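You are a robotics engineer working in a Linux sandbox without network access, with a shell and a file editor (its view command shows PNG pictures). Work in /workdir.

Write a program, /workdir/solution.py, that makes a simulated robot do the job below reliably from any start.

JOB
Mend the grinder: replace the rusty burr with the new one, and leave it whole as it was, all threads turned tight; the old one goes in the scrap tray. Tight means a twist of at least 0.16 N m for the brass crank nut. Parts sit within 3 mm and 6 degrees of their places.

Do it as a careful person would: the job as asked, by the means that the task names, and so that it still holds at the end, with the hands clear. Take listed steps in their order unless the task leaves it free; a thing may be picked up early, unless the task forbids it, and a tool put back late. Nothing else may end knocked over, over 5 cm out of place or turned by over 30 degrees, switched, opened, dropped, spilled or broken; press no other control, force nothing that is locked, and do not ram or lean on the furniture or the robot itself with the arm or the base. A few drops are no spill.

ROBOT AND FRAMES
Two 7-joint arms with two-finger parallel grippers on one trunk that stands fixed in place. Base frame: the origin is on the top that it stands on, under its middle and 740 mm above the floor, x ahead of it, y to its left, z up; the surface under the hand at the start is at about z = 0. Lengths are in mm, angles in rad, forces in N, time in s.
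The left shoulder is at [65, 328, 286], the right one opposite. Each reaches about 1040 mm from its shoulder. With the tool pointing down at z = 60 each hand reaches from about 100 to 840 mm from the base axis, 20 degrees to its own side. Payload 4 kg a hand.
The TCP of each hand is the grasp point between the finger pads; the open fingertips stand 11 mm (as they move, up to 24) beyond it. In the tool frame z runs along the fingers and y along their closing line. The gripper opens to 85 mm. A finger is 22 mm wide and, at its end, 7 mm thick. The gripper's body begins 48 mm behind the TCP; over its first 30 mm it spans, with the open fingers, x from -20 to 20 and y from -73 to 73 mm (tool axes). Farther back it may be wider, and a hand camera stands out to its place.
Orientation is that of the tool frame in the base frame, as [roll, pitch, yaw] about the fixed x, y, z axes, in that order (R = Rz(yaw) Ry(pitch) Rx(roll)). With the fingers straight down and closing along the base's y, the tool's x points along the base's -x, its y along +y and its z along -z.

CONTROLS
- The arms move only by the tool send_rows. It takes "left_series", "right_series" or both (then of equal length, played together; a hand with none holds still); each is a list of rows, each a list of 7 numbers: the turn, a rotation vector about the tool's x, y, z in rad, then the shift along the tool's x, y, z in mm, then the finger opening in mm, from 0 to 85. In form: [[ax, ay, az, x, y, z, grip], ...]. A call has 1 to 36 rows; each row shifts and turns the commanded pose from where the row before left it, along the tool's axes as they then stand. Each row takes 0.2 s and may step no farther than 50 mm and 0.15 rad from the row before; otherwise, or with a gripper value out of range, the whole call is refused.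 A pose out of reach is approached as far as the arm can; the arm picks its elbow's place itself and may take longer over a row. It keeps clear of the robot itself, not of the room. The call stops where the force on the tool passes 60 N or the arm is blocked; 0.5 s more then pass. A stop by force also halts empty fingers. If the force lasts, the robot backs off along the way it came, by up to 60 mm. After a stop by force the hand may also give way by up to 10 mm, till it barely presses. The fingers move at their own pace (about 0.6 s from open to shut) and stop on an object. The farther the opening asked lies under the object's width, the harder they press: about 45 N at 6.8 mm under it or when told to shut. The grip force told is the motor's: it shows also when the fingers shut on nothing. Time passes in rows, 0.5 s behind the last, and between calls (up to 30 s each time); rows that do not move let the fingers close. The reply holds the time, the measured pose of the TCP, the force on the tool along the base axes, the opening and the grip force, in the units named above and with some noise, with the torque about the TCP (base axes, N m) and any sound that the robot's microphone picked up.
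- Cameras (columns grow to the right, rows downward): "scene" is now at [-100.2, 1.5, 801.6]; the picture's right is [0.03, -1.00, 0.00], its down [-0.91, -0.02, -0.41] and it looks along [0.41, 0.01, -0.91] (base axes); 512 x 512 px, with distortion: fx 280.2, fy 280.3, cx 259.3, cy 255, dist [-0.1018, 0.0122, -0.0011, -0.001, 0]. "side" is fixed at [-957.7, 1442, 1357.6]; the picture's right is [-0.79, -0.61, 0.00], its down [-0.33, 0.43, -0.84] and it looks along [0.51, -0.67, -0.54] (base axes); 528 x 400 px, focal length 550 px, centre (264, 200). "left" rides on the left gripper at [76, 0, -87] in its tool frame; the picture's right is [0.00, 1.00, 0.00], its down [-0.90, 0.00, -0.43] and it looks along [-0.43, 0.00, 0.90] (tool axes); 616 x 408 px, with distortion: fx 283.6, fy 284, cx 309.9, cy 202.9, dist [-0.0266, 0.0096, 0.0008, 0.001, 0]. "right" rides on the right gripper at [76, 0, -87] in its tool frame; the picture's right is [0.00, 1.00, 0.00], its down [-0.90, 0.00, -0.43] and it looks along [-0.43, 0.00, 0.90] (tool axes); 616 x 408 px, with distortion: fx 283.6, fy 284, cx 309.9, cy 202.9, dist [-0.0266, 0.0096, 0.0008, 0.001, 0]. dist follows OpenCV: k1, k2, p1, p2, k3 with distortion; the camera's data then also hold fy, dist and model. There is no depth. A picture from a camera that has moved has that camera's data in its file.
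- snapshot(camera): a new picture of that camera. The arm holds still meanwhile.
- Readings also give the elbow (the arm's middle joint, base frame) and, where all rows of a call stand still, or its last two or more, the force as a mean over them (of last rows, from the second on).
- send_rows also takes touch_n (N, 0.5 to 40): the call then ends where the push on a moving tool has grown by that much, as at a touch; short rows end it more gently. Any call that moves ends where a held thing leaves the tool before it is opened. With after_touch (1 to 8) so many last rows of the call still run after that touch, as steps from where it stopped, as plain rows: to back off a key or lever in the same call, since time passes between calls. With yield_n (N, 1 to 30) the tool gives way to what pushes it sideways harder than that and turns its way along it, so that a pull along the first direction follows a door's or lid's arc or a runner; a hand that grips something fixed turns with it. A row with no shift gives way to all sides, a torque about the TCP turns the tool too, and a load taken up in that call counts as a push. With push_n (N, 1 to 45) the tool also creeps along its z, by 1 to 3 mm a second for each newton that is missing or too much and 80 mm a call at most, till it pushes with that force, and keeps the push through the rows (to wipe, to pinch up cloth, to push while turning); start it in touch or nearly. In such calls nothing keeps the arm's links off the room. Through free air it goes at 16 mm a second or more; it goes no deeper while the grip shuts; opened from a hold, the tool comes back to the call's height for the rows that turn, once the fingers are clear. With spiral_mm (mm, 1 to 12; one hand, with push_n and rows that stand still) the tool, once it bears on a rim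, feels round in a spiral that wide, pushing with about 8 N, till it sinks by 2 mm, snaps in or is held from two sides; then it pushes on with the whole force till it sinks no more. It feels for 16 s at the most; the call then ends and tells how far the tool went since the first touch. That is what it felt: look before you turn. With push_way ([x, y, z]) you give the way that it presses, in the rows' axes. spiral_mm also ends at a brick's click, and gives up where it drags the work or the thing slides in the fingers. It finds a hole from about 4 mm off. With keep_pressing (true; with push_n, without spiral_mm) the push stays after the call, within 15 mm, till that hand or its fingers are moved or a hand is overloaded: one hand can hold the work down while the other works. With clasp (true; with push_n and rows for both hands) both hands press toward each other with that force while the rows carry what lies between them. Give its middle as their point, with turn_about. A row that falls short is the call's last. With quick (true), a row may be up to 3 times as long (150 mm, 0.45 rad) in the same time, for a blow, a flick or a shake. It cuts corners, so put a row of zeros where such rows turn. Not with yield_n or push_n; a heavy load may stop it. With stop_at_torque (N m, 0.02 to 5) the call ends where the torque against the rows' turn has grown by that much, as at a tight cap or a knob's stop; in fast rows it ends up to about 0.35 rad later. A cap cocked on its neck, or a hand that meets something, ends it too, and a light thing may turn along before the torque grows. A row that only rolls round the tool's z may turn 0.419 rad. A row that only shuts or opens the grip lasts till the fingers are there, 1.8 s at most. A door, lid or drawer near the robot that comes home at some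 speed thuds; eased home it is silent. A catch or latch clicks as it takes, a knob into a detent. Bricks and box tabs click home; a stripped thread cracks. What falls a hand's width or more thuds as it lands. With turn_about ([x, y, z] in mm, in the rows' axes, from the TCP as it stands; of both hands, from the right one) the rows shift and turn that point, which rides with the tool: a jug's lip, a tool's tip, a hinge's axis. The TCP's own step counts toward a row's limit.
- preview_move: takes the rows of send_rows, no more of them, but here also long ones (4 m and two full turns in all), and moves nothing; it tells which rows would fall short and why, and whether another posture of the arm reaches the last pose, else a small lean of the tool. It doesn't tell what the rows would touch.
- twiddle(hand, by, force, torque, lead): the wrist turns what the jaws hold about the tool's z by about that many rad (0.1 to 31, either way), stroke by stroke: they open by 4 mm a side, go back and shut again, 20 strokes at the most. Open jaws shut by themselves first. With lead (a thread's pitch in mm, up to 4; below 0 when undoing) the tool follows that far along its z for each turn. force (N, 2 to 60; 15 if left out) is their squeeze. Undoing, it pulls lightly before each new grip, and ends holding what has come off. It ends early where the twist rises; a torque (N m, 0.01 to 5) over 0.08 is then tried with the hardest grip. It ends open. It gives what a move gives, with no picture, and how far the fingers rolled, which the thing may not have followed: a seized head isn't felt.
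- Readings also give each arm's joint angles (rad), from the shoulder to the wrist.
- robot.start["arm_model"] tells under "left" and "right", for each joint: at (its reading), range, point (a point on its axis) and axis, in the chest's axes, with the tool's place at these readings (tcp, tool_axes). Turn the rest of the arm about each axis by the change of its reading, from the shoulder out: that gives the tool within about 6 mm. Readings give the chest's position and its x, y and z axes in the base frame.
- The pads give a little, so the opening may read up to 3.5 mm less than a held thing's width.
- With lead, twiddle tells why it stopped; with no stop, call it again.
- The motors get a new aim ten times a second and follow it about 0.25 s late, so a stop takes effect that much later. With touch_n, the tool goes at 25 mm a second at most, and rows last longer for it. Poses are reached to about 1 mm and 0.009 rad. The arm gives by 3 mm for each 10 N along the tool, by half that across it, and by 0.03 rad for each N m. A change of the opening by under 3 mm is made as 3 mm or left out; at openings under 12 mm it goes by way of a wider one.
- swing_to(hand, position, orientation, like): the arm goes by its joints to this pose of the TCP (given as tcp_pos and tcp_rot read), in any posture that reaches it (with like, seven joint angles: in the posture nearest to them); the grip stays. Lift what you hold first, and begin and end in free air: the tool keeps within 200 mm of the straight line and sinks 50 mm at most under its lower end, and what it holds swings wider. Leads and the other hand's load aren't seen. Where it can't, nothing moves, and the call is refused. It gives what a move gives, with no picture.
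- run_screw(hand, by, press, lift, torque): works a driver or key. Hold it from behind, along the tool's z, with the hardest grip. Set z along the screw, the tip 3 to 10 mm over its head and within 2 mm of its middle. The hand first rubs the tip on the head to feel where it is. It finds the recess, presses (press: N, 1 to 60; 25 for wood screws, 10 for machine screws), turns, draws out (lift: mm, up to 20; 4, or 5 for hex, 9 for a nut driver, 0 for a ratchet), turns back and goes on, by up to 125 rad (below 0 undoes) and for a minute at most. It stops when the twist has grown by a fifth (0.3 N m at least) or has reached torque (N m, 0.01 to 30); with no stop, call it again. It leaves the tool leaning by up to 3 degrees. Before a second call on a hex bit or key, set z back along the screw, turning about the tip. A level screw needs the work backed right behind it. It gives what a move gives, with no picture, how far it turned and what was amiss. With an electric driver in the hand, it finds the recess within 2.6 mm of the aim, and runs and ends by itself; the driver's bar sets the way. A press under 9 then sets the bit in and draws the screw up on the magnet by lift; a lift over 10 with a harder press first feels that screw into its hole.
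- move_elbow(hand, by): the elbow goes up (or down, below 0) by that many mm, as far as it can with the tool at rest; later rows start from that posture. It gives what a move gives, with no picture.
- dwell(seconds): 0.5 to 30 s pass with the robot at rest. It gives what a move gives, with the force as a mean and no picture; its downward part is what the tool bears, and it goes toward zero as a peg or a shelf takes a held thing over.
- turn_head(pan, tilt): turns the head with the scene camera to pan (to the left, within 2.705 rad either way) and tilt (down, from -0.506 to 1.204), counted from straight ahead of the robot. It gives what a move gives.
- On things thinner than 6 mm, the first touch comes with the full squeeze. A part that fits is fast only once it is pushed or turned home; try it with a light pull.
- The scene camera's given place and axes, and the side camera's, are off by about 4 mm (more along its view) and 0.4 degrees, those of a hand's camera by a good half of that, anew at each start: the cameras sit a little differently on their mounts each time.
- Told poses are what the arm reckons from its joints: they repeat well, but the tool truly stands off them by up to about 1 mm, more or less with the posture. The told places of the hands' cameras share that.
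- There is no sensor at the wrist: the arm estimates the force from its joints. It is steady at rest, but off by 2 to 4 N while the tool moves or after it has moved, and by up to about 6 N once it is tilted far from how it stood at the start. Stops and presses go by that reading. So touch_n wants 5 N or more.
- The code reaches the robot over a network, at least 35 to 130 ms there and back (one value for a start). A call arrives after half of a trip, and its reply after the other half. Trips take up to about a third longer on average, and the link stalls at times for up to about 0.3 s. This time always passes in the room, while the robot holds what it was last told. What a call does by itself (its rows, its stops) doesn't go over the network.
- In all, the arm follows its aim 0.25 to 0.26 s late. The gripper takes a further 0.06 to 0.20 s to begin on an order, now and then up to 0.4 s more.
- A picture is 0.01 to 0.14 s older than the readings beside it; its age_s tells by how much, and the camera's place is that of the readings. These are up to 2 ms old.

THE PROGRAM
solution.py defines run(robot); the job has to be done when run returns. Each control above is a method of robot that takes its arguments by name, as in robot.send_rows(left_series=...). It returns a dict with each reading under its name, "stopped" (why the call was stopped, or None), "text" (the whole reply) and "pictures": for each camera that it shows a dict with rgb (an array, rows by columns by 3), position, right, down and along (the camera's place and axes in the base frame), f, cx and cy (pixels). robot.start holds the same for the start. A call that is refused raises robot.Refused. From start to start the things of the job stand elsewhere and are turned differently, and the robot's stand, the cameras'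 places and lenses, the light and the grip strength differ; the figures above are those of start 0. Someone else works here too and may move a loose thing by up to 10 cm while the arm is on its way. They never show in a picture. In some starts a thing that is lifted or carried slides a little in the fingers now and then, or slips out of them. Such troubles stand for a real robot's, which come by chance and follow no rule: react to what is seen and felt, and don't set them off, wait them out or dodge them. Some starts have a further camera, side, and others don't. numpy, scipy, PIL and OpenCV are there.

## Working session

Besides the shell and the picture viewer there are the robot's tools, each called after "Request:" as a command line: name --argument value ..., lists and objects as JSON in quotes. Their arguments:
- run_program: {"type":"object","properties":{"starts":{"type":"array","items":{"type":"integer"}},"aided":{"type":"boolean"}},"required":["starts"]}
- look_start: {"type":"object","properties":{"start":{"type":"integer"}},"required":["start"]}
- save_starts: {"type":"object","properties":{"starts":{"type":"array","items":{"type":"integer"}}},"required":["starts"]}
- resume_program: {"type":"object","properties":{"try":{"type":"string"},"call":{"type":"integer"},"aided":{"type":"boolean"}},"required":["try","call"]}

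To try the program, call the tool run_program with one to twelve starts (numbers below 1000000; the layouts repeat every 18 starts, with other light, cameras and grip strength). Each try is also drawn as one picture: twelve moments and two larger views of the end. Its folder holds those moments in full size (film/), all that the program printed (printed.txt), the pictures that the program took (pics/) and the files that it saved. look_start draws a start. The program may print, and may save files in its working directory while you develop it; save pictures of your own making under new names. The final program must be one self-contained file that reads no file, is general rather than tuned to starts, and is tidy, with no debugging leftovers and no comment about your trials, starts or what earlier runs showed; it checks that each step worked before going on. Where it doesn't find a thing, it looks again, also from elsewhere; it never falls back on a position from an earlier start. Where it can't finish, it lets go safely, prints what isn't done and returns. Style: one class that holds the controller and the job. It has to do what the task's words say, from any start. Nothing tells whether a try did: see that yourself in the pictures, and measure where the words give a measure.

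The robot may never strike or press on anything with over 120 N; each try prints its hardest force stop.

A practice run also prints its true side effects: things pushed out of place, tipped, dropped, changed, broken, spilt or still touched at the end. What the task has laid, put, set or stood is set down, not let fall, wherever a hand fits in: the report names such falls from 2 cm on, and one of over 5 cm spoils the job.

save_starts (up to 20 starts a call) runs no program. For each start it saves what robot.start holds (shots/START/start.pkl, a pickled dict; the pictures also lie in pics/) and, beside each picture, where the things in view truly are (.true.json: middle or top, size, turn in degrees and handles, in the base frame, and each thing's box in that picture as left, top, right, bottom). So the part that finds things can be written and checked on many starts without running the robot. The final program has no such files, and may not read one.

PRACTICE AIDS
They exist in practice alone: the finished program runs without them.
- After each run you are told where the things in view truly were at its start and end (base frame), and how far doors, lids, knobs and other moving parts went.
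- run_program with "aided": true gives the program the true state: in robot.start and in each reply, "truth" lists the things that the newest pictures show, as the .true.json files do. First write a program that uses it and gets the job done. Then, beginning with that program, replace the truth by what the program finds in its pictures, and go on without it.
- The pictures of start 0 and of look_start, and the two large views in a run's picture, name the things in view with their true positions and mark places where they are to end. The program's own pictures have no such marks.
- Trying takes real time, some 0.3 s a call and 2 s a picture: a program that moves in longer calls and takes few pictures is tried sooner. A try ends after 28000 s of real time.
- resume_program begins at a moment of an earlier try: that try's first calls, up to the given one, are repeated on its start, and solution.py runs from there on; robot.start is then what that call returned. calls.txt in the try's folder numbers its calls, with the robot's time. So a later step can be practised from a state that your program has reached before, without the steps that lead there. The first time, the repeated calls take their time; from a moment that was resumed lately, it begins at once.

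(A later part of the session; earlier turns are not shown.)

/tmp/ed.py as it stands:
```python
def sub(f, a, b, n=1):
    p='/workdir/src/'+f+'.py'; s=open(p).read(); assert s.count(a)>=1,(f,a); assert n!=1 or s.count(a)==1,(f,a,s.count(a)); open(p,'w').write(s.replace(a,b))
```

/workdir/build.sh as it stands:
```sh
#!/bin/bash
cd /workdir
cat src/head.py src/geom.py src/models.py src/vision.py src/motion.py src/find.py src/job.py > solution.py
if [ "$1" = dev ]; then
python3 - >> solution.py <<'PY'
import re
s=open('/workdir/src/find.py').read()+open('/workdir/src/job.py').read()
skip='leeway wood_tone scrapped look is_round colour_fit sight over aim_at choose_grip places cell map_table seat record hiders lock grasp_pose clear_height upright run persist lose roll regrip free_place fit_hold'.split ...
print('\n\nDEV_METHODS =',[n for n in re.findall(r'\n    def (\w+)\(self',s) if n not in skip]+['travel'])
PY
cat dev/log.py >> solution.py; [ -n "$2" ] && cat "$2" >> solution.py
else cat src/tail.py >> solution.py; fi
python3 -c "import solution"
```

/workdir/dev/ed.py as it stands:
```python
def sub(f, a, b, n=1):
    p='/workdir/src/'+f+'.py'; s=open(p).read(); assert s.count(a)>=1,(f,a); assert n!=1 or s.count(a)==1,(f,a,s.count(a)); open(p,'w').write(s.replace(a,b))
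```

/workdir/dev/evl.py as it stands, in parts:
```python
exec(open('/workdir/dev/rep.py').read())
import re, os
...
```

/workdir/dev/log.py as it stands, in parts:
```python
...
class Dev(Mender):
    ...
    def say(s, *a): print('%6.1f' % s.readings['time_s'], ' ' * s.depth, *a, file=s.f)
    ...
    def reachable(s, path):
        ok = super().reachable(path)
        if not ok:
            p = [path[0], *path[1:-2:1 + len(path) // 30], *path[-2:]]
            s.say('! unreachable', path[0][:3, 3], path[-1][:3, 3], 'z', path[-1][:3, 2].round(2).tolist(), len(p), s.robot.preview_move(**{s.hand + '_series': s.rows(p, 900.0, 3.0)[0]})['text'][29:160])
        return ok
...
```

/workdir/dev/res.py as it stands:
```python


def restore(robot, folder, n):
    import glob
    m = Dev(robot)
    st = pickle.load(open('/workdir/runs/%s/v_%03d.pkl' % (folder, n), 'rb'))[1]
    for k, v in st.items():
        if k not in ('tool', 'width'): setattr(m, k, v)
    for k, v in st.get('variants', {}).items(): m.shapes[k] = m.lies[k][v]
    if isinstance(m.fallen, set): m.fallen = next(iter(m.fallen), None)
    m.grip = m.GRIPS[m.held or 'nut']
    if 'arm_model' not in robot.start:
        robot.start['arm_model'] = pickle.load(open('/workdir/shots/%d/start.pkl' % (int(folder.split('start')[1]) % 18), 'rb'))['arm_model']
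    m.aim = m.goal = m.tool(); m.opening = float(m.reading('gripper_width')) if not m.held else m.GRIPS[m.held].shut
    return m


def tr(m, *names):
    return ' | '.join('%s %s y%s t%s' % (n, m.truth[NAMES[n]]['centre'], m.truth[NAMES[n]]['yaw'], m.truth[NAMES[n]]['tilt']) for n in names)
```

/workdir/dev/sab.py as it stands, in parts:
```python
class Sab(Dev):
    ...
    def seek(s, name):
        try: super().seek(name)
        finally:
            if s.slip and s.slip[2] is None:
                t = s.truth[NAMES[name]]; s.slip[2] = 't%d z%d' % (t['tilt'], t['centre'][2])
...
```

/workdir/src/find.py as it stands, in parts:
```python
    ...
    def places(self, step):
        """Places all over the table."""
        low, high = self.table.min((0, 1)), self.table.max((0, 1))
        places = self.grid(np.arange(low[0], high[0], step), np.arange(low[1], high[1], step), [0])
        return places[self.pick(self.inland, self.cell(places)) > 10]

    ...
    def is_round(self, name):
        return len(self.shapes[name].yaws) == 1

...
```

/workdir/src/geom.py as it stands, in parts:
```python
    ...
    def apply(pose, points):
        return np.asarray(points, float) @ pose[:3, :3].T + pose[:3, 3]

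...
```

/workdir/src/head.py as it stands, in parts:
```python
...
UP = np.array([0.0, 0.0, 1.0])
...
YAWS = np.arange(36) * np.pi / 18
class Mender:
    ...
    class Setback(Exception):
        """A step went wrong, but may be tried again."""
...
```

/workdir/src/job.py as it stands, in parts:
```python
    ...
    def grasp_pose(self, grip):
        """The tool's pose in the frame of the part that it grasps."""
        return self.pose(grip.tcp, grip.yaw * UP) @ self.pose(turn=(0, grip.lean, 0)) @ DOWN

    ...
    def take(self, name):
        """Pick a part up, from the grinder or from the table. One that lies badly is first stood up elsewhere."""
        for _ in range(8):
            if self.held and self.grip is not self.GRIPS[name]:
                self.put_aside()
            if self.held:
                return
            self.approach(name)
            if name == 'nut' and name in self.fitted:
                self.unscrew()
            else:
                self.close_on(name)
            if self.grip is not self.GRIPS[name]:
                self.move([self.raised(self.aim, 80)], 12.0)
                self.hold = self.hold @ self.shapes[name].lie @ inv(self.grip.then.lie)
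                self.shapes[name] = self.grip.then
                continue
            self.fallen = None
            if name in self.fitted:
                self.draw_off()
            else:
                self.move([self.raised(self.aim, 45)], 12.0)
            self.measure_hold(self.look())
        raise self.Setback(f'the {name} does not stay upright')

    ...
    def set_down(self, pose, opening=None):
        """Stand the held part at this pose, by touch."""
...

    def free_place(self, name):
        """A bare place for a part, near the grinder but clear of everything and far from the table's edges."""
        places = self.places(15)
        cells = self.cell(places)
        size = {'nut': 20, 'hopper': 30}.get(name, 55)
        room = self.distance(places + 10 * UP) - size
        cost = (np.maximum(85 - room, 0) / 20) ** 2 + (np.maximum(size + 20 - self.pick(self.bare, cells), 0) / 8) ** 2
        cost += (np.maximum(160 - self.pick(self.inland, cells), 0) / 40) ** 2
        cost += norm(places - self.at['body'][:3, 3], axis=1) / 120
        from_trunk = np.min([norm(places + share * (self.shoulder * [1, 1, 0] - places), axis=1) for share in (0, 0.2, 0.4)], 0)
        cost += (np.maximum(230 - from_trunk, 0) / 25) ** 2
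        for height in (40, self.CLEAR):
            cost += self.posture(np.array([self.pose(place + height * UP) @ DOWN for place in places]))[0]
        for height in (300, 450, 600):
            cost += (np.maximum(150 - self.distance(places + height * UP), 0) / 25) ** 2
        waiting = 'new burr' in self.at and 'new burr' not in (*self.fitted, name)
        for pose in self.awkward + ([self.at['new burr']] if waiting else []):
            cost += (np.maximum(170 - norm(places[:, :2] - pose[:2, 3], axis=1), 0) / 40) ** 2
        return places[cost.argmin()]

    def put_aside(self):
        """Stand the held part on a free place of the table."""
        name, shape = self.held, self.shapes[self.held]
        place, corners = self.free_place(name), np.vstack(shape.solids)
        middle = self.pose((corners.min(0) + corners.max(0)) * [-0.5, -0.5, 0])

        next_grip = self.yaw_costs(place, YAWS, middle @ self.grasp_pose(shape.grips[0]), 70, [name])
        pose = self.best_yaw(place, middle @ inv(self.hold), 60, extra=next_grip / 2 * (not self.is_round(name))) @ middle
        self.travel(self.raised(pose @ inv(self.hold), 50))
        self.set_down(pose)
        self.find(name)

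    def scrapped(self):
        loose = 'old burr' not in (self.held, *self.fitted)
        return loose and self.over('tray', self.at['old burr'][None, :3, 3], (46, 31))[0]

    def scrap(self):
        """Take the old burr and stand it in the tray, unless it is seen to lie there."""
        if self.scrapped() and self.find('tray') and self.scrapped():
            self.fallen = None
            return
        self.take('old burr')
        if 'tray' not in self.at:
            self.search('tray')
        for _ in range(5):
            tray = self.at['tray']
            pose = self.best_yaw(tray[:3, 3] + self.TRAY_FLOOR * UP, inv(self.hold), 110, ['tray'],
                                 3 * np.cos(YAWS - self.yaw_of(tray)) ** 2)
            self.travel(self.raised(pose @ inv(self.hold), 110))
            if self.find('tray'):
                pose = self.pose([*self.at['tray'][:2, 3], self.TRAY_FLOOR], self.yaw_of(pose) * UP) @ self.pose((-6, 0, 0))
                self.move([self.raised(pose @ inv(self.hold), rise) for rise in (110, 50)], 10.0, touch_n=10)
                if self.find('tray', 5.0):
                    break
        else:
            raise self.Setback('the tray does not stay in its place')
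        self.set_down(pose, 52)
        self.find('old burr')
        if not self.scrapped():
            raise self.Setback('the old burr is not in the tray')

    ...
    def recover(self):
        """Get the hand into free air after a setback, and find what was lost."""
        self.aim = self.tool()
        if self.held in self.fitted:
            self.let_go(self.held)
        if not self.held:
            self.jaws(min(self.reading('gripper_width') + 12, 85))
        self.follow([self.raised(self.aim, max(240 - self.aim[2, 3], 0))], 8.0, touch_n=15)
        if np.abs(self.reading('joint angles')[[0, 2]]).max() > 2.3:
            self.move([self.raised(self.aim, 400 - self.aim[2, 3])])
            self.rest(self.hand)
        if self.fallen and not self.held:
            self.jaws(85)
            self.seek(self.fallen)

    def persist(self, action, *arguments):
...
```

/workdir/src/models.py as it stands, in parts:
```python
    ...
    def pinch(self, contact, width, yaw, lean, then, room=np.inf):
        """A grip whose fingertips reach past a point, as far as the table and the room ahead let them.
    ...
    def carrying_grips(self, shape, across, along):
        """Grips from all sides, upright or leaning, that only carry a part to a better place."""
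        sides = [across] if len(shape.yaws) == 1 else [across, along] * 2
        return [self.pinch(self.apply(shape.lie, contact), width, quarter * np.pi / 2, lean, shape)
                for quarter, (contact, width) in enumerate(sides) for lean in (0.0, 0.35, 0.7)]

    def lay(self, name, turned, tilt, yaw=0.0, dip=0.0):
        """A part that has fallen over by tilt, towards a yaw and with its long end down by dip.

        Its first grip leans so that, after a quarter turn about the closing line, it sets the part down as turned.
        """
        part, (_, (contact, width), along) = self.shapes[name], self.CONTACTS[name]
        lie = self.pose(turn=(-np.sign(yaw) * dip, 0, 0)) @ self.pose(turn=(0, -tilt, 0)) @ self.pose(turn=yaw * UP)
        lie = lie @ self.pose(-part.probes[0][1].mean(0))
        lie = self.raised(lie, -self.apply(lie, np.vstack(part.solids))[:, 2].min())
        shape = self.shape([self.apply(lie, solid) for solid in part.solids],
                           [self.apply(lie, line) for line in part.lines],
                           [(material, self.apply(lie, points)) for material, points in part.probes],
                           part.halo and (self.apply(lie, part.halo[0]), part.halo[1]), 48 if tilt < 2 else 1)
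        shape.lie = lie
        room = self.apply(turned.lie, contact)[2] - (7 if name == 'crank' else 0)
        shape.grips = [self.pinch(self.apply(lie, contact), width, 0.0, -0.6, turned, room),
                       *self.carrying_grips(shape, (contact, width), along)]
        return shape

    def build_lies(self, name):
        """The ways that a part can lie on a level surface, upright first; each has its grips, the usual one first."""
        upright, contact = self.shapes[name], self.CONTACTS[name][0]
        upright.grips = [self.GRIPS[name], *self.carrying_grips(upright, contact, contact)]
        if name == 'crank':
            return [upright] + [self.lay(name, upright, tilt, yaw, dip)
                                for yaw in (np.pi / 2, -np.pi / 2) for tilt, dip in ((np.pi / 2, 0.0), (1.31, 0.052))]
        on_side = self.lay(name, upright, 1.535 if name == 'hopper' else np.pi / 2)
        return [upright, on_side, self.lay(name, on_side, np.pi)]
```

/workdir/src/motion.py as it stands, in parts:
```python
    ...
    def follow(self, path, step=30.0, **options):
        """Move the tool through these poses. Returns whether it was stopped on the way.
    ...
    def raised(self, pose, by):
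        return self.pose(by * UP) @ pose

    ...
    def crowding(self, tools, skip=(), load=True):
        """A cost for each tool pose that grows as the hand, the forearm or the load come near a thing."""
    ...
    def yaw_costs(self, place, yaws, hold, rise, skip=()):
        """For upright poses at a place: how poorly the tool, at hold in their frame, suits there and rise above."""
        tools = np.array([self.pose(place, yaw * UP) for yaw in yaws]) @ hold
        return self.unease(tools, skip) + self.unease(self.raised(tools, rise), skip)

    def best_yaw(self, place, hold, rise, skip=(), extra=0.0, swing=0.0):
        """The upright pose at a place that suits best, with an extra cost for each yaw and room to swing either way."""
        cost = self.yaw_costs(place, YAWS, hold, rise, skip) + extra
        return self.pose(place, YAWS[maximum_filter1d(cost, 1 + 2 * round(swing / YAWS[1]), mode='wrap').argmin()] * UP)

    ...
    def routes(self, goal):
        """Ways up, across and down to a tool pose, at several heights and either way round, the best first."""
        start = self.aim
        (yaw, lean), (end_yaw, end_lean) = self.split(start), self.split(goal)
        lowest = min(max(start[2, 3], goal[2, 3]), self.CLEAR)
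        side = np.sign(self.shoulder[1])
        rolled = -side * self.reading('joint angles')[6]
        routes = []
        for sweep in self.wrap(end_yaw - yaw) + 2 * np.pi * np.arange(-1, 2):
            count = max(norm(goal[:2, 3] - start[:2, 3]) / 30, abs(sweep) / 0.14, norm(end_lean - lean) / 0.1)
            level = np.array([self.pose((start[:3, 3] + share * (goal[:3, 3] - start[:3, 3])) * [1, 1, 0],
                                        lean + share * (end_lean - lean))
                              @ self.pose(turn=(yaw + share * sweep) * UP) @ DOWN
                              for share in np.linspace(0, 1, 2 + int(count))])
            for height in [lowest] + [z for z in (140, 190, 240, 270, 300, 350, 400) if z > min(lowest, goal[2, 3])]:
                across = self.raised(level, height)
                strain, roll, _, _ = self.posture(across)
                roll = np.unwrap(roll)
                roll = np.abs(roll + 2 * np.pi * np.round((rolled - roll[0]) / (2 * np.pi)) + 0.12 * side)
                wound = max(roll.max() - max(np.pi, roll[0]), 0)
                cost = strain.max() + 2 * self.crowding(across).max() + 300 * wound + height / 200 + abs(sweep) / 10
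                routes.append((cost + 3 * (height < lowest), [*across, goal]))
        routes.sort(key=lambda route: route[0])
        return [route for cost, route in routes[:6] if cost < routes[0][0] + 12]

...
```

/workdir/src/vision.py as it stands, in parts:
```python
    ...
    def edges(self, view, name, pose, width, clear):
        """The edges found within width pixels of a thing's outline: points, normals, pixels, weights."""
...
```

```bash
cd /workdir && rm -rf src_bak4 && cp -r src src_bak4 && cp dev/ed.py /tmp/ed.py && cat > /tmp/e1.py <<'EOF'
import sys; sys.path.insert(0,'/workdir/dev')
from ed import sub
sub('src/models.py', '''    def lay(self, name, turned, tilt, yaw=0.0, dip=0.0):
        """A part that has fallen over by tilt, towards a yaw and with its long end down by dip.

        Its first grip leans so that, after a quarter turn about the closing line, it sets the part down as turned.
        """
        part, (_, (contact, width), along) = self.shapes[name], self.CONTACTS[name]
        lie = self.pose(turn=(-np.sign(yaw) * dip, 0, 0)) @ self.pose(turn=(0, -tilt, 0)) @ self.pose(turn=yaw * UP)
''', '''    def lay(self, name, turned, tilt, yaw=0.0, roll=0.0):
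        """A part that has fallen over: turned by yaw, tilt and roll about the z, y and x axes.

        Its first grip leans so that, after a quarter turn about the closing line, it sets the part down as turned.
        """
        part, (_, (contact, width), along) = self.shapes[name], self.CONTACTS[name]
        lie = self.pose(turn=(roll, 0, 0)) @ self.pose(turn=(0, -tilt, 0)) @ self.pose(turn=yaw * UP)
''')
sub('src/models.py', '''        room = self.apply(turned.lie, contact)[2] - (7 if name == 'crank' else 0)
        shape.grips = [self.pinch(self.apply(lie, contact), width, 0.0, -0.6, turned, room),
                       *self.carrying_grips(shape, (contact, width), along)]
        return shape
''', '''        shape.grips = self.carrying_grips(shape, (contact, width), along)
        if name != 'old burr':
            room = self.apply(turned.lie, contact)[2] - (7 if name == 'crank' else 0)
            shape.grips.insert(0, self.pinch(self.apply(lie, contact), width, 0.0, -0.6, turned, room))
        return shape
''')
sub('src/models.py', '''        """The ways that a part can lie on a level surface, upright first; each has its grips, the usual one first."""
''', '''        """The ways that a part can lie on a level surface, upright first; each has its grips, the usual one first.

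        A crank on its back is set down aslant, so that it tips onto its side.
        """
''')
sub('src/models.py', '''            return [upright] + [self.lay(name, upright, tilt, yaw, dip)
                                for yaw in (np.pi / 2, -np.pi / 2) for tilt, dip in ((np.pi / 2, 0.0), (1.31, 0.052))]
''', '''            on_back, aslant = (self.lay(name, upright, 2.78, roll=roll) for roll in (0.0, 0.6))
            arm = self.apply(on_back.lie, (36, 0, 3.6))
            on_back.grips = [self.pinch(arm, 13.0, yaw, 0.0, aslant) for yaw in (0.0, np.pi)]
            return [upright, on_back] + [self.lay(name, upright, tilt, side * np.pi / 2, -side * dip)
                                         for side in (1, -1) for tilt, dip in ((np.pi / 2, 0.0), (1.31, 0.052))]
''')
sub('src/motion.py', '''            for height in [lowest] + [z for z in (140, 190, 240, 270, 300, 350, 400) if z > min(lowest, goal[2, 3])]:
''', '''            for height in (lowest, 140, 190, 240, 270, 300, 350, 400):
''')
sub('src/job.py', '''    def free_place(self, name):
        """A bare place for a part, near the grinder but clear of everything and far from the table's edges."""
''', '''    def free_places(self, name):
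        """Bare places for a part, with their costs: near the grinder, but clear of everything and of the edges."""
''')
sub('src/job.py', '''        return places[cost.argmin()]
''', '''        for _ in range(12):
            place = places[cost.argmin()]
            yield cost.min(), place
            cost[norm(places - place, axis=1) < 50] = np.inf
''')
sub('src/job.py', '''        """Stand the held part on a free place of the table."""
        name, shape = self.held, self.shapes[self.held]
        place, corners = self.free_place(name), np.vstack(shape.solids)
        middle = self.pose((corners.min(0) + corners.max(0)) * [-0.5, -0.5, 0])

        next_grip = self.yaw_costs(place, YAWS, middle @ self.grasp_pose(shape.grips[0]), 70, [name])
        pose = self.best_yaw(place, middle @ inv(self.hold), 60, extra=next_grip / 2 * (not self.is_round(name))) @ middle
''', '''        """Stand the held part on a free place of the table, where it is also easily taken again."""
        name, shape = self.held, self.shapes[self.held]
        corners = np.vstack(shape.solids)
        middle = self.pose((corners.min(0) + corners.max(0)) * [-0.5, -0.5, 0])
        options = []
        for cost, place in self.free_places(name):
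            later = self.yaw_costs(place, YAWS, middle @ self.grasp_pose(shape.grips[0]), 70, [name])
            costs = self.yaw_costs(place, YAWS, middle @ inv(self.hold), 60) + (later.min() if self.is_round(name) else later)
            options.append((cost + costs.min() / 2, self.pose(place, YAWS[costs.argmin()] * UP) @ middle))
        pose = min(options, key=lambda option: option[0])[1]
''')
sub('src/job.py', '''        """Pick a part up, from the grinder or from the table. One that lies badly is first stood up elsewhere."""
        for _ in range(8):
            if self.held and self.grip is not self.GRIPS[name]:
                self.put_aside()
''', '''        """Pick a part up, from the grinder or the table. One that is needed but lies badly is first stood up."""
        for _ in range(8):
            if self.held and self.grip is not self.GRIPS[name] and name != 'old burr':
                self.put_aside()
''')
sub('src/job.py', '''        self.set_down(pose, 52)
''', '''        self.set_down(pose, self.grip.width + 9)
''')
sub('src/job.py', '''        self.follow([self.raised(self.aim, max(240 - self.aim[2, 3], 0))], 8.0, touch_n=15)
''', '''        for height in (240, 190, 140):
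            above = self.raised(self.aim, max(height - self.aim[2, 3], 0))
            if self.reachable([above]):
                self.follow([above], 8.0, touch_n=15)
                break
''')
EOF
python3 /tmp/e1.py && sed -i 's/ free_place / free_places /' build.sh && grep -n "def reachable" -A6 src/motion.py && cat dev/res.py && cat dev/log.py
```

```text
Traceback (most recent call last):
  File "/tmp/e1.py", line 3, in <module>
    sub('src/models.py', '''    def lay(self, name, turned, tilt, yaw=0.0, dip=0.0):
    ~~~^^^^^^^^^^^^^^^^^^^^^^^^^^^^^^^^^^^^^^^^^^^^^^^^^^^^^^^^^^^^^^^^^^^^^^^^^^^^^
  File "/workdir/dev/ed.py", line 2, in sub
    p='/workdir/src/'+f+'.py'; s=open(p).read(); assert s.count(a)>=1,(f,a); assert n!=1 or s.count(a)==1,(f,a,s.count(a)); open(p,'w').write(s.replace(a,b))
                                 ~~~~^^^
FileNotFoundError: [Errno 2] No such file or directory: '/workdir/src/src/models.py.py'
```

```bash
cd /workdir && sed -i -e "s#sub('src/\([a-z]*\).py'#sub('\1'#" /tmp/e1.py && python3 /tmp/e1.py && sed -i 's/ free_place / free_places /' build.sh && cat > /tmp/e2.py <<'EOF'
import sys; sys.path.insert(0,'/workdir/dev')
from ed import sub
sub('motion', '''                cost = strain.max() + 2 * self.crowding(across).max() + 300 * wound + height / 200 + abs(sweep) / 10
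                routes.append((cost + 3 * (height < lowest), [*across, goal]))
''', '''                crowding = self.crowding(across).max()
                cost = strain.max() + 2 * crowding + 300 * wound + height / 200 + abs(sweep) / 10
                if height >= lowest or crowding < 6:
                    routes.append((cost + 3 * (height < lowest), [*across, goal]))
''')
sub('job', '''        if not self.scrapped():
            raise self.Setback('the old burr is not in the tray')
''', '''        if not self.scrapped():
            raise self.Setback('the old burr is not in the tray')
        self.fallen = None
''')
EOF
python3 /tmp/e2.py; cat dev/res.py && cat dev/log.py; sed -n '/def travel/,/def mind/p' src/motion.py
```

```text
def restore(robot, folder, n):
    import glob
    m = Dev(robot)
    st = pickle.load(open('/workdir/runs/%s/v_%03d.pkl' % (folder, n), 'rb'))[1]
    for k, v in st.items():
        if k not in ('tool', 'width'): setattr(m, k, v)
    for k, v in st.get('variants', {}).items(): m.shapes[k] = m.lies[k][v]
    if isinstance(m.fallen, set): m.fallen = next(iter(m.fallen), None)
    m.grip = m.GRIPS[m.held or 'nut']
    if 'arm_model' not in robot.start:
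        robot.start['arm_model'] = pickle.load(open('/workdir/shots/%d/start.pkl' % (int(folder.split('start')[1]) % 18), 'rb'))['arm_model']
    m.aim = m.goal = m.tool(); m.opening = float(m.reading('gripper_width')) if not m.held else m.GRIPS[m.held].shut
    return m


def tr(m, *names):
    return ' | '.join('%s %s y%s t%s' % (n, m.truth[NAMES[n]]['centre'], m.truth[NAMES[n]]['yaw'], m.truth[NAMES[n]]['tilt']) for n in names)


import pickle, time, traceback
NAMES = {'body': 'spice grinder body', 'tray': 'scrap tray', 'new burr': 'new burr', 'leaflet': 'spice grinder leaflet', 'nut': 'brass crank nut', 'crank': 'grinder crank', 'hopper': 'copper hopper', 'old burr': 'rusty burr'}
MID = {'body': (0, 0, 86), 'tray': (0, 0, 11), 'new burr': (0, 0, 11), 'old burr': (0, 0, 11), 'leaflet': (0, 0, 133), 'nut': (0, 0, 7.5), 'crank': (36, 0, 20), 'hopper': (0, 0, 33)}
np.set_printoptions(precision=1, suppress=True, linewidth=250)


class Dev(Mender):
    def __init__(s, robot):
        s.f = open('log.txt', 'w', buffering=1); s.n = 0; s.depth = 0; s.truth = {}; s.calls = 0
        super().__init__(robot)
    def say(s, *a): print('%6.1f' % s.readings['time_s'], ' ' * s.depth, *a, file=s.f)
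    def var(s, n): return [x is s.shapes[n] for x in s.lies[n]].index(True) if n in s.lies else ''
    def off(s, n, pose=None):
        t = s.truth.get(NAMES.get(n)); pose = s.at.get(n) if pose is None else pose
        if not t or pose is None: return ''
        return 'est-true %s tilt %s' % (s.apply(pose @ s.shapes[n].lie, MID[n]) - t['centre'], t['tilt'])
    def call(s, control, **kw):
        r = super().call(control, **kw); s.calls += 1
        for o in r.get('truth') or []:
            if 'centre' in o:
                old = s.truth.get(o['name'])
                if old and norm(np.subtract(old['centre'], o['centre'])) > 1.8 and NAMES.get(s.held) != o['name'] and not (control == 'twiddle' and 'nut' in o['name']): s.say('!! MOVED', o['name'], old['centre'], '->', o['centre'], o['yaw'], o['tilt'])
                s.truth[o['name']] = o
        if s.held and control != 'snapshot' and NAMES[s.held] in s.truth and any(o['name'] == NAMES[s.held] for o in r.get('truth') or []):
            t = s.truth[NAMES[s.held]]; rel = s.apply(inv(s.tool()), t['centre']); old = getattr(s, 'rel', None)
            if old and old[0] == s.held and norm(rel - old[1]) > 2.3: s.say('!! SLID', s.held, old[1], '->', rel, 'true', t['centre'], t['yaw'], t['tilt'])
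            s.rel = (s.held, rel)
        elif not s.held: s.rel = None
        extra = [l for l in r['text'].split('\n') if not l.startswith(('left_', 'right_', 'chest', 'head', 'time', 'taken', 'right joints', 'left joints', 'truth')) and l.strip()]
        if s.hand and control != 'snapshot':
            k = {a: (len(b) if 'series' in a else b) for a, b in kw.items() if a not in ('hand', 'position', 'orientation', 'like')}
            s.say('#%d' % s.calls, control[:7], *k.values(), s.reading('tcp_pos'), 'w', s.reading('gripper_width'), 'F', s.reading('ft_force'), 'q', s.reading('joint angles'), 'ez', int(s.reading('elbow')[2]), s.off(s.held, s.tool() @ s.hold) if s.held else '', '; '.join(extra)[:200])
        elif control == 'snapshot':
            p = list(r['pictures'].values())[0]; s.n += 1
            state = dict(variants={n: s.var(n) for n in s.lies}, fallen=s.fallen, at=dict(s.at), held=s.held, hold=s.hold, fitted=dict(s.fitted), mount=s.mount, wood=s.wood, crank_yaw=s.crank_yaw, hand=s.hand, truth=dict(s.truth),
                         tool=s.tool() if s.hand else None, width=s.reading('gripper_width') if s.hand else None, table=s.table, inland=s.inland, bare=s.bare, shoulder=s.shoulder)
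            p = dict(p); p['rgb'] = cv2.imencode('.png', p['rgb'])[1]
            pickle.dump((p, state), open('v_%03d.pkl' % s.n, 'wb')); s.say('#%d' % s.calls, 'PIC', s.n)
        return r
    def refine(s, view, name, pose, spread, clear):
        T, sh = super().refine(view, name, pose, spread, clear); s.say('refine', name, s.var(name), 'share %.2f' % sh, T[:3, 3], 'tilt %.1f' % np.degrees(np.arccos(min(T[2, 2], 1))), s.off(name, T)); return T, sh
    def fit_hold(s, view, pose, spread):
        T, sh = super().fit_hold(view, pose, spread); s.say('fit_hold', 'share %.2f' % sh, (inv(view.tool) @ T)[:3, 3], 'tilt %.1f' % np.degrees(np.arccos(min(T[2, 2], 1))), s.off(s.held, T)); return T, sh
    def reachable(s, path):
        ok = super().reachable(path)
        if not ok:
            p = [path[0], *path[1:-2:1 + len(path) // 30], *path[-2:]]
            s.say('! unreachable', path[0][:3, 3], path[-1][:3, 3], 'z', path[-1][:3, 2].round(2).tolist(), len(p), s.robot.preview_move(**{s.hand + '_series': s.rows(p, 900.0, 3.0)[0]})['text'][29:160])
        return ok
    def spot(s, view, name, *a):
        T, sc = super().spot(view, name, *a)
        if sc > 0: s.say('spot', name, s.var(name), 'score %.2f' % sc, T[:3, 3], s.off(name, T))
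        return T, sc


def wrap_method(name):
    inner = getattr(Mender, name)
    def method(s, *a, **k):
        s.say('>', name, *[x for x in a if isinstance(x, (str, float, int))]); s.depth += 1
        try:
            r = inner(s, *a, **k)
            if isinstance(r, (bool, float, np.bool_, str, list)): s.say('=', r)
            if name == 'identify': s.say('IDENT', a[1], '%.2f' % r[1], 'variant', s.var(a[1]), s.off(a[1], r[0]) if r[1] else '')
            if name == 'close_on' and s.grip is not s.GRIPS[a[0]]: s.say('GRIP', s.grip.lean, round(s.grip.yaw, 2), s.grip.width)
            if name == 'calibrate': s.say('mount', s.mount[:3, 3], Rotation.from_matrix(s.mount[:3, :3]).as_rotvec() * 1000, 'crank', np.degrees(s.crank_yaw), s.off('body'), s.off('crank'))
            return r
        except (Mender.Setback, Mender.Failed) as e:
            if not hasattr(e, 'told'): e.told = 1; s.say('!! RAISED', type(e).__name__, e)
            raise
        finally: s.depth -= 1
    setattr(Dev, name, method)


for _n in DEV_METHODS: wrap_method(_n)


def run(robot):
    m = Dev(robot)
    try: m.run()
    except Exception as e: print('EXC', repr(e)); m.say('!! EXC', traceback.format_exc())
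    for o in m.truth.values(): m.say('END', o['name'], o['centre'], o['yaw'], o['tilt'])
    def travel(self, goal):
        """Go to a tool pose by the best way that the arm can follow; it feels its way down."""
        self.goal = goal
        for route in self.routes(goal):
            if self.reachable(route):
                break
        else:
            raise self.NoWay('the arm finds no way to its aim')
        self.move([*route[:-1], self.raised(goal, max(min(route[-2][2, 3], self.CLEAR) - goal[2, 3], 0))], 32.0)
        self.mind_elbow()
        if self.aim[2, 3] > goal[2, 3] + 3:
            self.move([goal], 10.0, touch_n=12)

    def mind_elbow(self):
```

```bash
cd /workdir && for s in 82:683 78:484 79:252; do d=runs/039_start${s%:*}; t=${s#*:}; echo == $d; awk -v t=$t '$1>=t-1 && $1<=t+16' $d/log.txt | grep -e '#' -e SABO | cut -c1-110 | sed 's/  */ /g' | head -8; grep -n -e " $t\.[0-9]" -e " $((t+1))\.[0-9]" -e " $((t+2))\.[0-9]" -e " $((t+3))\.[0-9]" -e " $((t+4))\.[0-9]" $d/calls.txt | cut -c1-100 | head; done; head -3 runs/039_start82/calls.txt
```

```text
== runs/039_start82
 683.6 #356 send_ro 15 [471.9 -45.2 239.9] w 29.3 F [-0.9 0.6 0. ] q [ 0.3 0.5 -0.4 1.4 0. 1.2 0.8
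 683.6 !! SABOTAGE crank
 684.6 #357 send_ro 1 [471.9 -45.2 239.8] w 41.2 F [-1.1 0.6 -0.3] q [ 0.3 0.5 -0.4 1.4 0. 1.2 0.8] e
 685.4 #358 send_ro 1 15 [471.9 -45.2 239.8] w 41.2 F [-0.8 0.8 -0.3] q [ 0.3 0.5 -0.4 1.4 0. 1.2 0.8
 686.6 #359 send_ro 1 [471.4 -45.4 239.7] w 85.3 F [-0.6 0.9 -0.5] q [ 0.3 0.5 -0.4 1.4 0. 1.2 0.8] e
 689.0 #360 send_ro 8 [473. -16.6 269.7] w 85.3 F [-2.4 0.2 0.1] q [ 0.6 0.5 -0.2 1.3 0.1 1.4 -0
 689.0 #361 PIC 60
 694.5 #362 send_ro 14 [426.3 31.5 269.4] w 85.3 F [0.9 0.8 1. ] q [ 0.5 0.6 -0.5 1.3 0.3 1.4 1.3
393:393 683.6 s send_rows
394:394 684.6 s send_rows
395:395 685.4 s send_rows
396:396 686.6 s send_rows
397:397 686.8 s preview_move
== runs/039_start78
 484.7 #250 send_ro 11 [518.7 -90.2 240. ] w 60.0 F [-0.7 -1.3 0.8] q [ 0.8 0.5 -0. 1.6 0.7 1.1 -1.9]
 484.7 !! SABOTAGE old burr
 485.7 #251 send_ro 1 [518.7 -90.2 239.9] w 72.0 F [-0.7 -1.3 0.7] q [ 0.8 0.5 -0. 1.6 0.7 1.1 -1.9] e
 486.5 #252 send_ro 1 15 [518.7 -90.2 240. ] w 72.0 F [-0.8 -1.2 0.7] q [ 0.8 0.5 -0. 1.6 0.7 1.1 -1.9
 487.7 #253 send_ro 1 [518.7 -90.2 239.9] w 85.1 F [-0.7 -1.2 0.7] q [ 0.8 0.5 -0. 1.6 0.7 1.1 -1.9] e
 492.5 #254 send_ro 20 [522.2 -92.3 270.1] w 85.1 F [ 0.7 -1.7 0.5] q [ 0.2 0.6 -0.5 1.2 0.3 1.4 -
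 492.5 #255 PIC 37
 497.3 #256 send_ro 14 [528.3 -79.3 270.2] w 85.1 F [1.1 0.9 0.8] q [ 0.4 0.6 -0.1 1.2 0. 1.4 -1.6
277:277 484.7 s send_rows
278:278 485.7 s send_rows
279:279 486.5 s send_rows
280:280 487.7 s send_rows
281:281 487.9 s preview_move
== runs/039_start79
 252.3 #137 send_ro 17 [ 503.3 -197.2 240.5] w 29.2 F [0.3 0.8 2.1] q [-0. 0.4 -0.4 1.7 0.2 1. 1.1
 252.3 !! SABOTAGE crank
 253.2 #138 send_ro 1 [ 503.3 -197.2 240.4] w 41.2 F [0.3 0.8 2.1] q [-0. 0.4 -0.4 1.7 0.2 1. 1.1] e
 254.0 #139 send_ro 1 15 [ 503.3 -197.2 240.5] w 41.2 F [0.3 0.8 2.1] q [-0. 0.4 -0.4 1.7 0.2 1. 1.1
 255.2 #140 send_ro 1 [ 503.3 -197.2 240.5] w 85.1 F [0.2 0.8 2.2] q [-0. 0.4 -0.4 1.7 0.2 1. 1.1] e
 258.2 #141 send_ro 12 [ 505.4 -171. 269.9] w 85.1 F [0.4 1.6 0.4] q [ 0.2 0.4 -0.2 1.4 0.1 1.3 -
 258.2 #142 PIC 17
 264.5 #143 send_ro 14 [562.4 -39.4 269.4] w 85.1 F [-0.2 0.3 1.2] q [ 0.3 0.7 -0.5 1. 0.3 1.5 
150:150 252.3 s send_rows
151:151 253.2 s send_rows
152:152 254.0 s send_rows
153:153 255.2 s send_rows
154:154 255.3 s preview_move
1 3.4 s swing_to
2 7.9 s swing_to
3 9.2 s turn_head
```

```bash
cd /workdir && cat > /tmp/x.py <<'EOF'

CASES = {686: ('039_start82', 60, 'crank', 'install'), 487: ('039_start78', 37, 'old burr', 'scrap'), 255: ('039_start79', 17, 'crank', 'remove')}
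def run(robot):
    t = robot.start['time_s']
    folder, n, name, what = CASES[min(CASES, key=lambda k: abs(k - t))]
    m = restore(robot, folder, n)
    try:
        m.seek(name)
        if what == 'scrap': m.persist(m.scrap)
        else: m.persist(getattr(m, what), name)
        print('done', m.readings['time_s'] - t)
    except Exception as e: print('EXC', repr(e)); m.say('!! EXC', traceback.format_exc())
    print(tr(m, name))
EOF
cat dev/res.py /tmp/x.py > /tmp/x2.py; ./build.sh dev /tmp/x2.py; ls runs | tail -2
```

```text
039_start82
039_start83
```

Request:
resume_program --try "039_start82" --call 396 --aided true

```text
start 82: the program ran to its end; ended at 687 s after 1 calls; force stops 0; side effects: sm crank was dropped, not set down; sm hopper was dropped, not set down; sm burr was dropped, not set down; picture: runs/040_start82/film.png
truly, at the start (base frame, mm): spice grinder body middle [694.0, -185.0, 86.0], turned -12.0 degrees; new burr middle [532.0, -42.0, 11.0], turned -3.0 degrees; copper hopper middle [694.0, -185.0, 105.0], turned -12.0 degrees; grinder crank middle [731.0, -193.0, 162.0], turned -12.0 degrees; brass crank nut middle [694.0, -185.0, 166.0], turned -12.0 degrees; scrap tray top [915.0, -80.0, 4.0], turned -22.0 degrees
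truly, at the end (base frame, mm): spice grinder body middle [694.0, -185.0, 86.0], turned -12.0 degrees; new burr middle [694.0, -185.0, 86.0], turned 55.0 degrees; copper hopper middle [694.0, -185.0, 105.0], turned 163.0 degrees; grinder crank middle [390.0, 44.0, 9.0], turned 165.0 degrees; brass crank nut middle [511.0, -210.0, 8.0], turned 116.0 degrees; scrap tray top [915.0, -80.0, 4.0], turned -22.0 degrees
EXC Refused('85.3 is not a number from 0 to 85')
crank [390.0, 44.0, 9.0] y165.0 t159
```

Request:
resume_program --try "039_start78" --call 280 --aided true

```text
start 78: the program ran to its end; ended at 488 s after 1 calls; force stops 0; side effects: sm burr old was dropped, not set down; picture: runs/041_start78/film.png
truly, at the start (base frame, mm): spice grinder body middle [389.0, -122.0, 86.0], turned -11.0 degrees; new burr middle [231.0, 6.0, 11.0], turned -150.0 degrees; copper hopper middle [389.0, -122.0, 105.0], turned -11.0 degrees; grinder crank middle [426.0, -130.0, 162.0], turned -11.0 degrees; brass crank nut middle [389.0, -122.0, 166.0], turned -11.0 degrees; rusty burr middle [389.0, -122.0, 86.0], turned -11.0 degrees; scrap tray top [638.0, -75.0, 4.0], turned 31.0 degrees; spice grinder leaflet middle [611.0, 148.0, 133.0], turned -1.0 degrees; scrap tray middle [638.0, -75.0, 11.0], turned 31.0 degrees
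truly, at the end (base frame, mm): spice grinder body middle [389.0, -122.0, 86.0], turned -11.0 degrees; new burr middle [231.0, 6.0, 11.0], turned -150.0 degrees; copper hopper middle [660.0, -351.0, 33.0], turned -157.0 degrees; grinder crank middle [434.0, -319.0, 20.0], turned 180.0 degrees; brass crank nut middle [675.0, -231.0, 8.0], turned 175.0 degrees; rusty burr middle [529.0, -78.0, 11.0], turned 16.0 degrees; scrap tray top [638.0, -75.0, 4.0], turned 31.0 degrees; scrap tray middle [638.0, -75.0, 11.0], turned 31.0 degrees; spice grinder leaflet middle [613.0, 151.0, 133.0], turned -2.0 degrees
EXC Refused('85.1 is not a number from 0 to 85')
old burr [529.0, -78.0, 11.0] y16.0 t180
```

Request:
resume_program --try "039_start79" --call 153 --aided true

```text
start 79: the program ran to its end; ended at 255 s after 1 calls; force stops 0; side effects: none; picture: runs/042_start79/film.png
truly, at the start (base frame, mm): spice grinder body middle [449.0, -68.0, 86.0], turned 1.0 degrees; new burr middle [608.0, 47.0, 11.0], turned 41.0 degrees; copper hopper middle [449.0, -68.0, 105.0], turned 1.0 degrees; grinder crank middle [487.0, -67.0, 162.0], turned 1.0 degrees; brass crank nut middle [449.0, -68.0, 166.0], turned 1.0 degrees; rusty burr middle [449.0, -68.0, 86.0], turned 1.0 degrees; scrap tray top [677.0, -191.0, 4.0], turned 39.0 degrees
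truly, at the end (base frame, mm): spice grinder body middle [449.0, -68.0, 86.0], turned 1.0 degrees; new burr middle [608.0, 47.0, 11.0], turned 41.0 degrees; copper hopper middle [449.0, -68.0, 105.0], turned 1.0 degrees; grinder crank middle [570.0, -77.0, 14.0], turned -97.0 degrees; brass crank nut middle [285.0, 51.0, 8.0], turned -113.0 degrees; rusty burr middle [449.0, -68.0, 86.0], turned 1.0 degrees; scrap tray top [677.0, -191.0, 4.0], turned 39.0 degrees; scrap tray middle [677.0, -191.0, 11.0], turned 39.0 degrees
EXC Refused('85.1 is not a number from 0 to 85')
crank [570.0, -77.0, 14.0] y-97.0 t75
```

```bash
cd /workdir && sed -i "s/m.opening = float(m.reading('gripper_width'))/m.opening = min(85.0, float(m.reading('gripper_width')))/" dev/res.py; cat dev/res.py /tmp/x.py > /tmp/x2.py; ./build.sh dev /tmp/x2.py; grep -e 'MOVED' -e SABO runs/039_start78/log.txt | cut -c1-150 | sed 's/  */ /g'
```

```text
 177.2 !! SABOTAGE nut
 208.9 !! MOVED brass crank nut [389.0, -124.0, 206.0] -> [494.0, -184.0, 8.0] -66.0 180
 361.5 !! MOVED spice grinder leaflet [611.0, 148.0, 133.0] -> [613.0, 151.0, 133.0] -2.0 0
 361.5 !! SABOTAGE hopper
 484.7 !! SABOTAGE old burr
```

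Request:
resume_program --try "039_start82" --call 396 --aided true

```text
start 82: the program ran to its end; ended at 944 s after 200 calls; force stops 0; side effects: sm crank was dropped, not set down; sm hopper was dropped, not set down; sm burr was dropped, not set down; picture: runs/043_start82/film.png
truly, at the start (base frame, mm): spice grinder body middle [694.0, -185.0, 86.0], turned -12.0 degrees; new burr middle [532.0, -42.0, 11.0], turned -3.0 degrees; copper hopper middle [694.0, -185.0, 105.0], turned -12.0 degrees; grinder crank middle [731.0, -193.0, 162.0], turned -12.0 degrees; brass crank nut middle [694.0, -185.0, 166.0], turned -12.0 degrees; scrap tray top [915.0, -80.0, 4.0], turned -22.0 degrees
truly, at the end (base frame, mm): spice grinder body middle [694.0, -185.0, 86.0], turned -12.0 degrees; new burr middle [694.0, -185.0, 86.0], turned 55.0 degrees; copper hopper middle [694.0, -185.0, 105.0], turned 162.0 degrees; grinder crank middle [729.0, -193.0, 134.0], turned -12.0 degrees; brass crank nut middle [511.0, -210.0, 8.0], turned 116.0 degrees; rusty burr middle [920.0, -75.0, 15.0], turned 47.0 degrees; scrap tray top [915.0, -80.0, 4.0], turned -22.0 degrees; scrap tray middle [915.0, -80.0, 11.0], turned -22.0 degrees; spice grinder leaflet middle [966.0, 141.0, 133.0], turned -7.0 degrees
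Setback: the crank does not sit in the fingers as it should.
Setback: the crank does not go on.
Setback: the crank does not sit in the fingers as it should.
done 257.29999999999995
crank [729.0, -193.0, 134.0] y-12.0 t176
```

Request:
resume_program --try "039_start78" --call 280 --aided true

```text
start 78: the program ran to its end; ended at 541 s after 29 calls; force stops 0; side effects: sm hopper was dropped, not set down; sm burr old was dropped, not set down; sm nut was dropped, not set down; picture: runs/044_start78/film.png
truly, at the start (base frame, mm): spice grinder body middle [389.0, -122.0, 86.0], turned -11.0 degrees; new burr middle [231.0, 6.0, 11.0], turned -150.0 degrees; copper hopper middle [389.0, -122.0, 105.0], turned -11.0 degrees; grinder crank middle [426.0, -130.0, 162.0], turned -11.0 degrees; brass crank nut middle [389.0, -122.0, 166.0], turned -11.0 degrees; rusty burr middle [389.0, -122.0, 86.0], turned -11.0 degrees; scrap tray top [638.0, -75.0, 4.0], turned 31.0 degrees; spice grinder leaflet middle [611.0, 148.0, 133.0], turned -1.0 degrees; scrap tray middle [638.0, -75.0, 11.0], turned 31.0 degrees
truly, at the end (base frame, mm): spice grinder body middle [389.0, -122.0, 86.0], turned -11.0 degrees; new burr middle [231.0, 6.0, 11.0], turned -150.0 degrees; copper hopper middle [660.0, -351.0, 33.0], turned -157.0 degrees; grinder crank middle [434.0, -319.0, 20.0], turned 180.0 degrees; brass crank nut middle [675.0, -231.0, 8.0], turned 175.0 degrees; rusty burr middle [644.0, -80.0, 15.0], turned -44.0 degrees; scrap tray top [638.0, -75.0, 4.0], turned 31.0 degrees; scrap tray middle [638.0, -75.0, 11.0], turned 31.0 degrees; spice grinder leaflet middle [613.0, 151.0, 133.0], turned -2.0 degrees
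done 53.00000000000006
old burr [644.0, -80.0, 15.0] y-44.0 t180
```

Request:
resume_program --try "039_start79" --call 153 --aided true

```text
start 79: the program ran to its end; ended at 398 s after 80 calls; force stops 0; side effects: none; picture: runs/045_start79/film.png
truly, at the start (base frame, mm): spice grinder body middle [449.0, -68.0, 86.0], turned 1.0 degrees; new burr middle [608.0, 47.0, 11.0], turned 41.0 degrees; copper hopper middle [449.0, -68.0, 105.0], turned 1.0 degrees; grinder crank middle [487.0, -67.0, 162.0], turned 1.0 degrees; brass crank nut middle [449.0, -68.0, 166.0], turned 1.0 degrees; rusty burr middle [449.0, -68.0, 86.0], turned 1.0 degrees; scrap tray top [677.0, -191.0, 4.0], turned 39.0 degrees
truly, at the end (base frame, mm): spice grinder body middle [449.0, -68.0, 86.0], turned 1.0 degrees; new burr middle [608.0, 47.0, 11.0], turned 41.0 degrees; copper hopper middle [449.0, -68.0, 105.0], turned 1.0 degrees; grinder crank middle [480.0, -281.0, 20.0], turned -170.0 degrees; brass crank nut middle [285.0, 51.0, 8.0], turned -113.0 degrees; scrap tray top [677.0, -191.0, 4.0], turned 39.0 degrees; scrap tray middle [677.0, -191.0, 11.0], turned 39.0 degrees
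done 143.0
crank [480.0, -281.0, 20.0] y-170.0 t0
```

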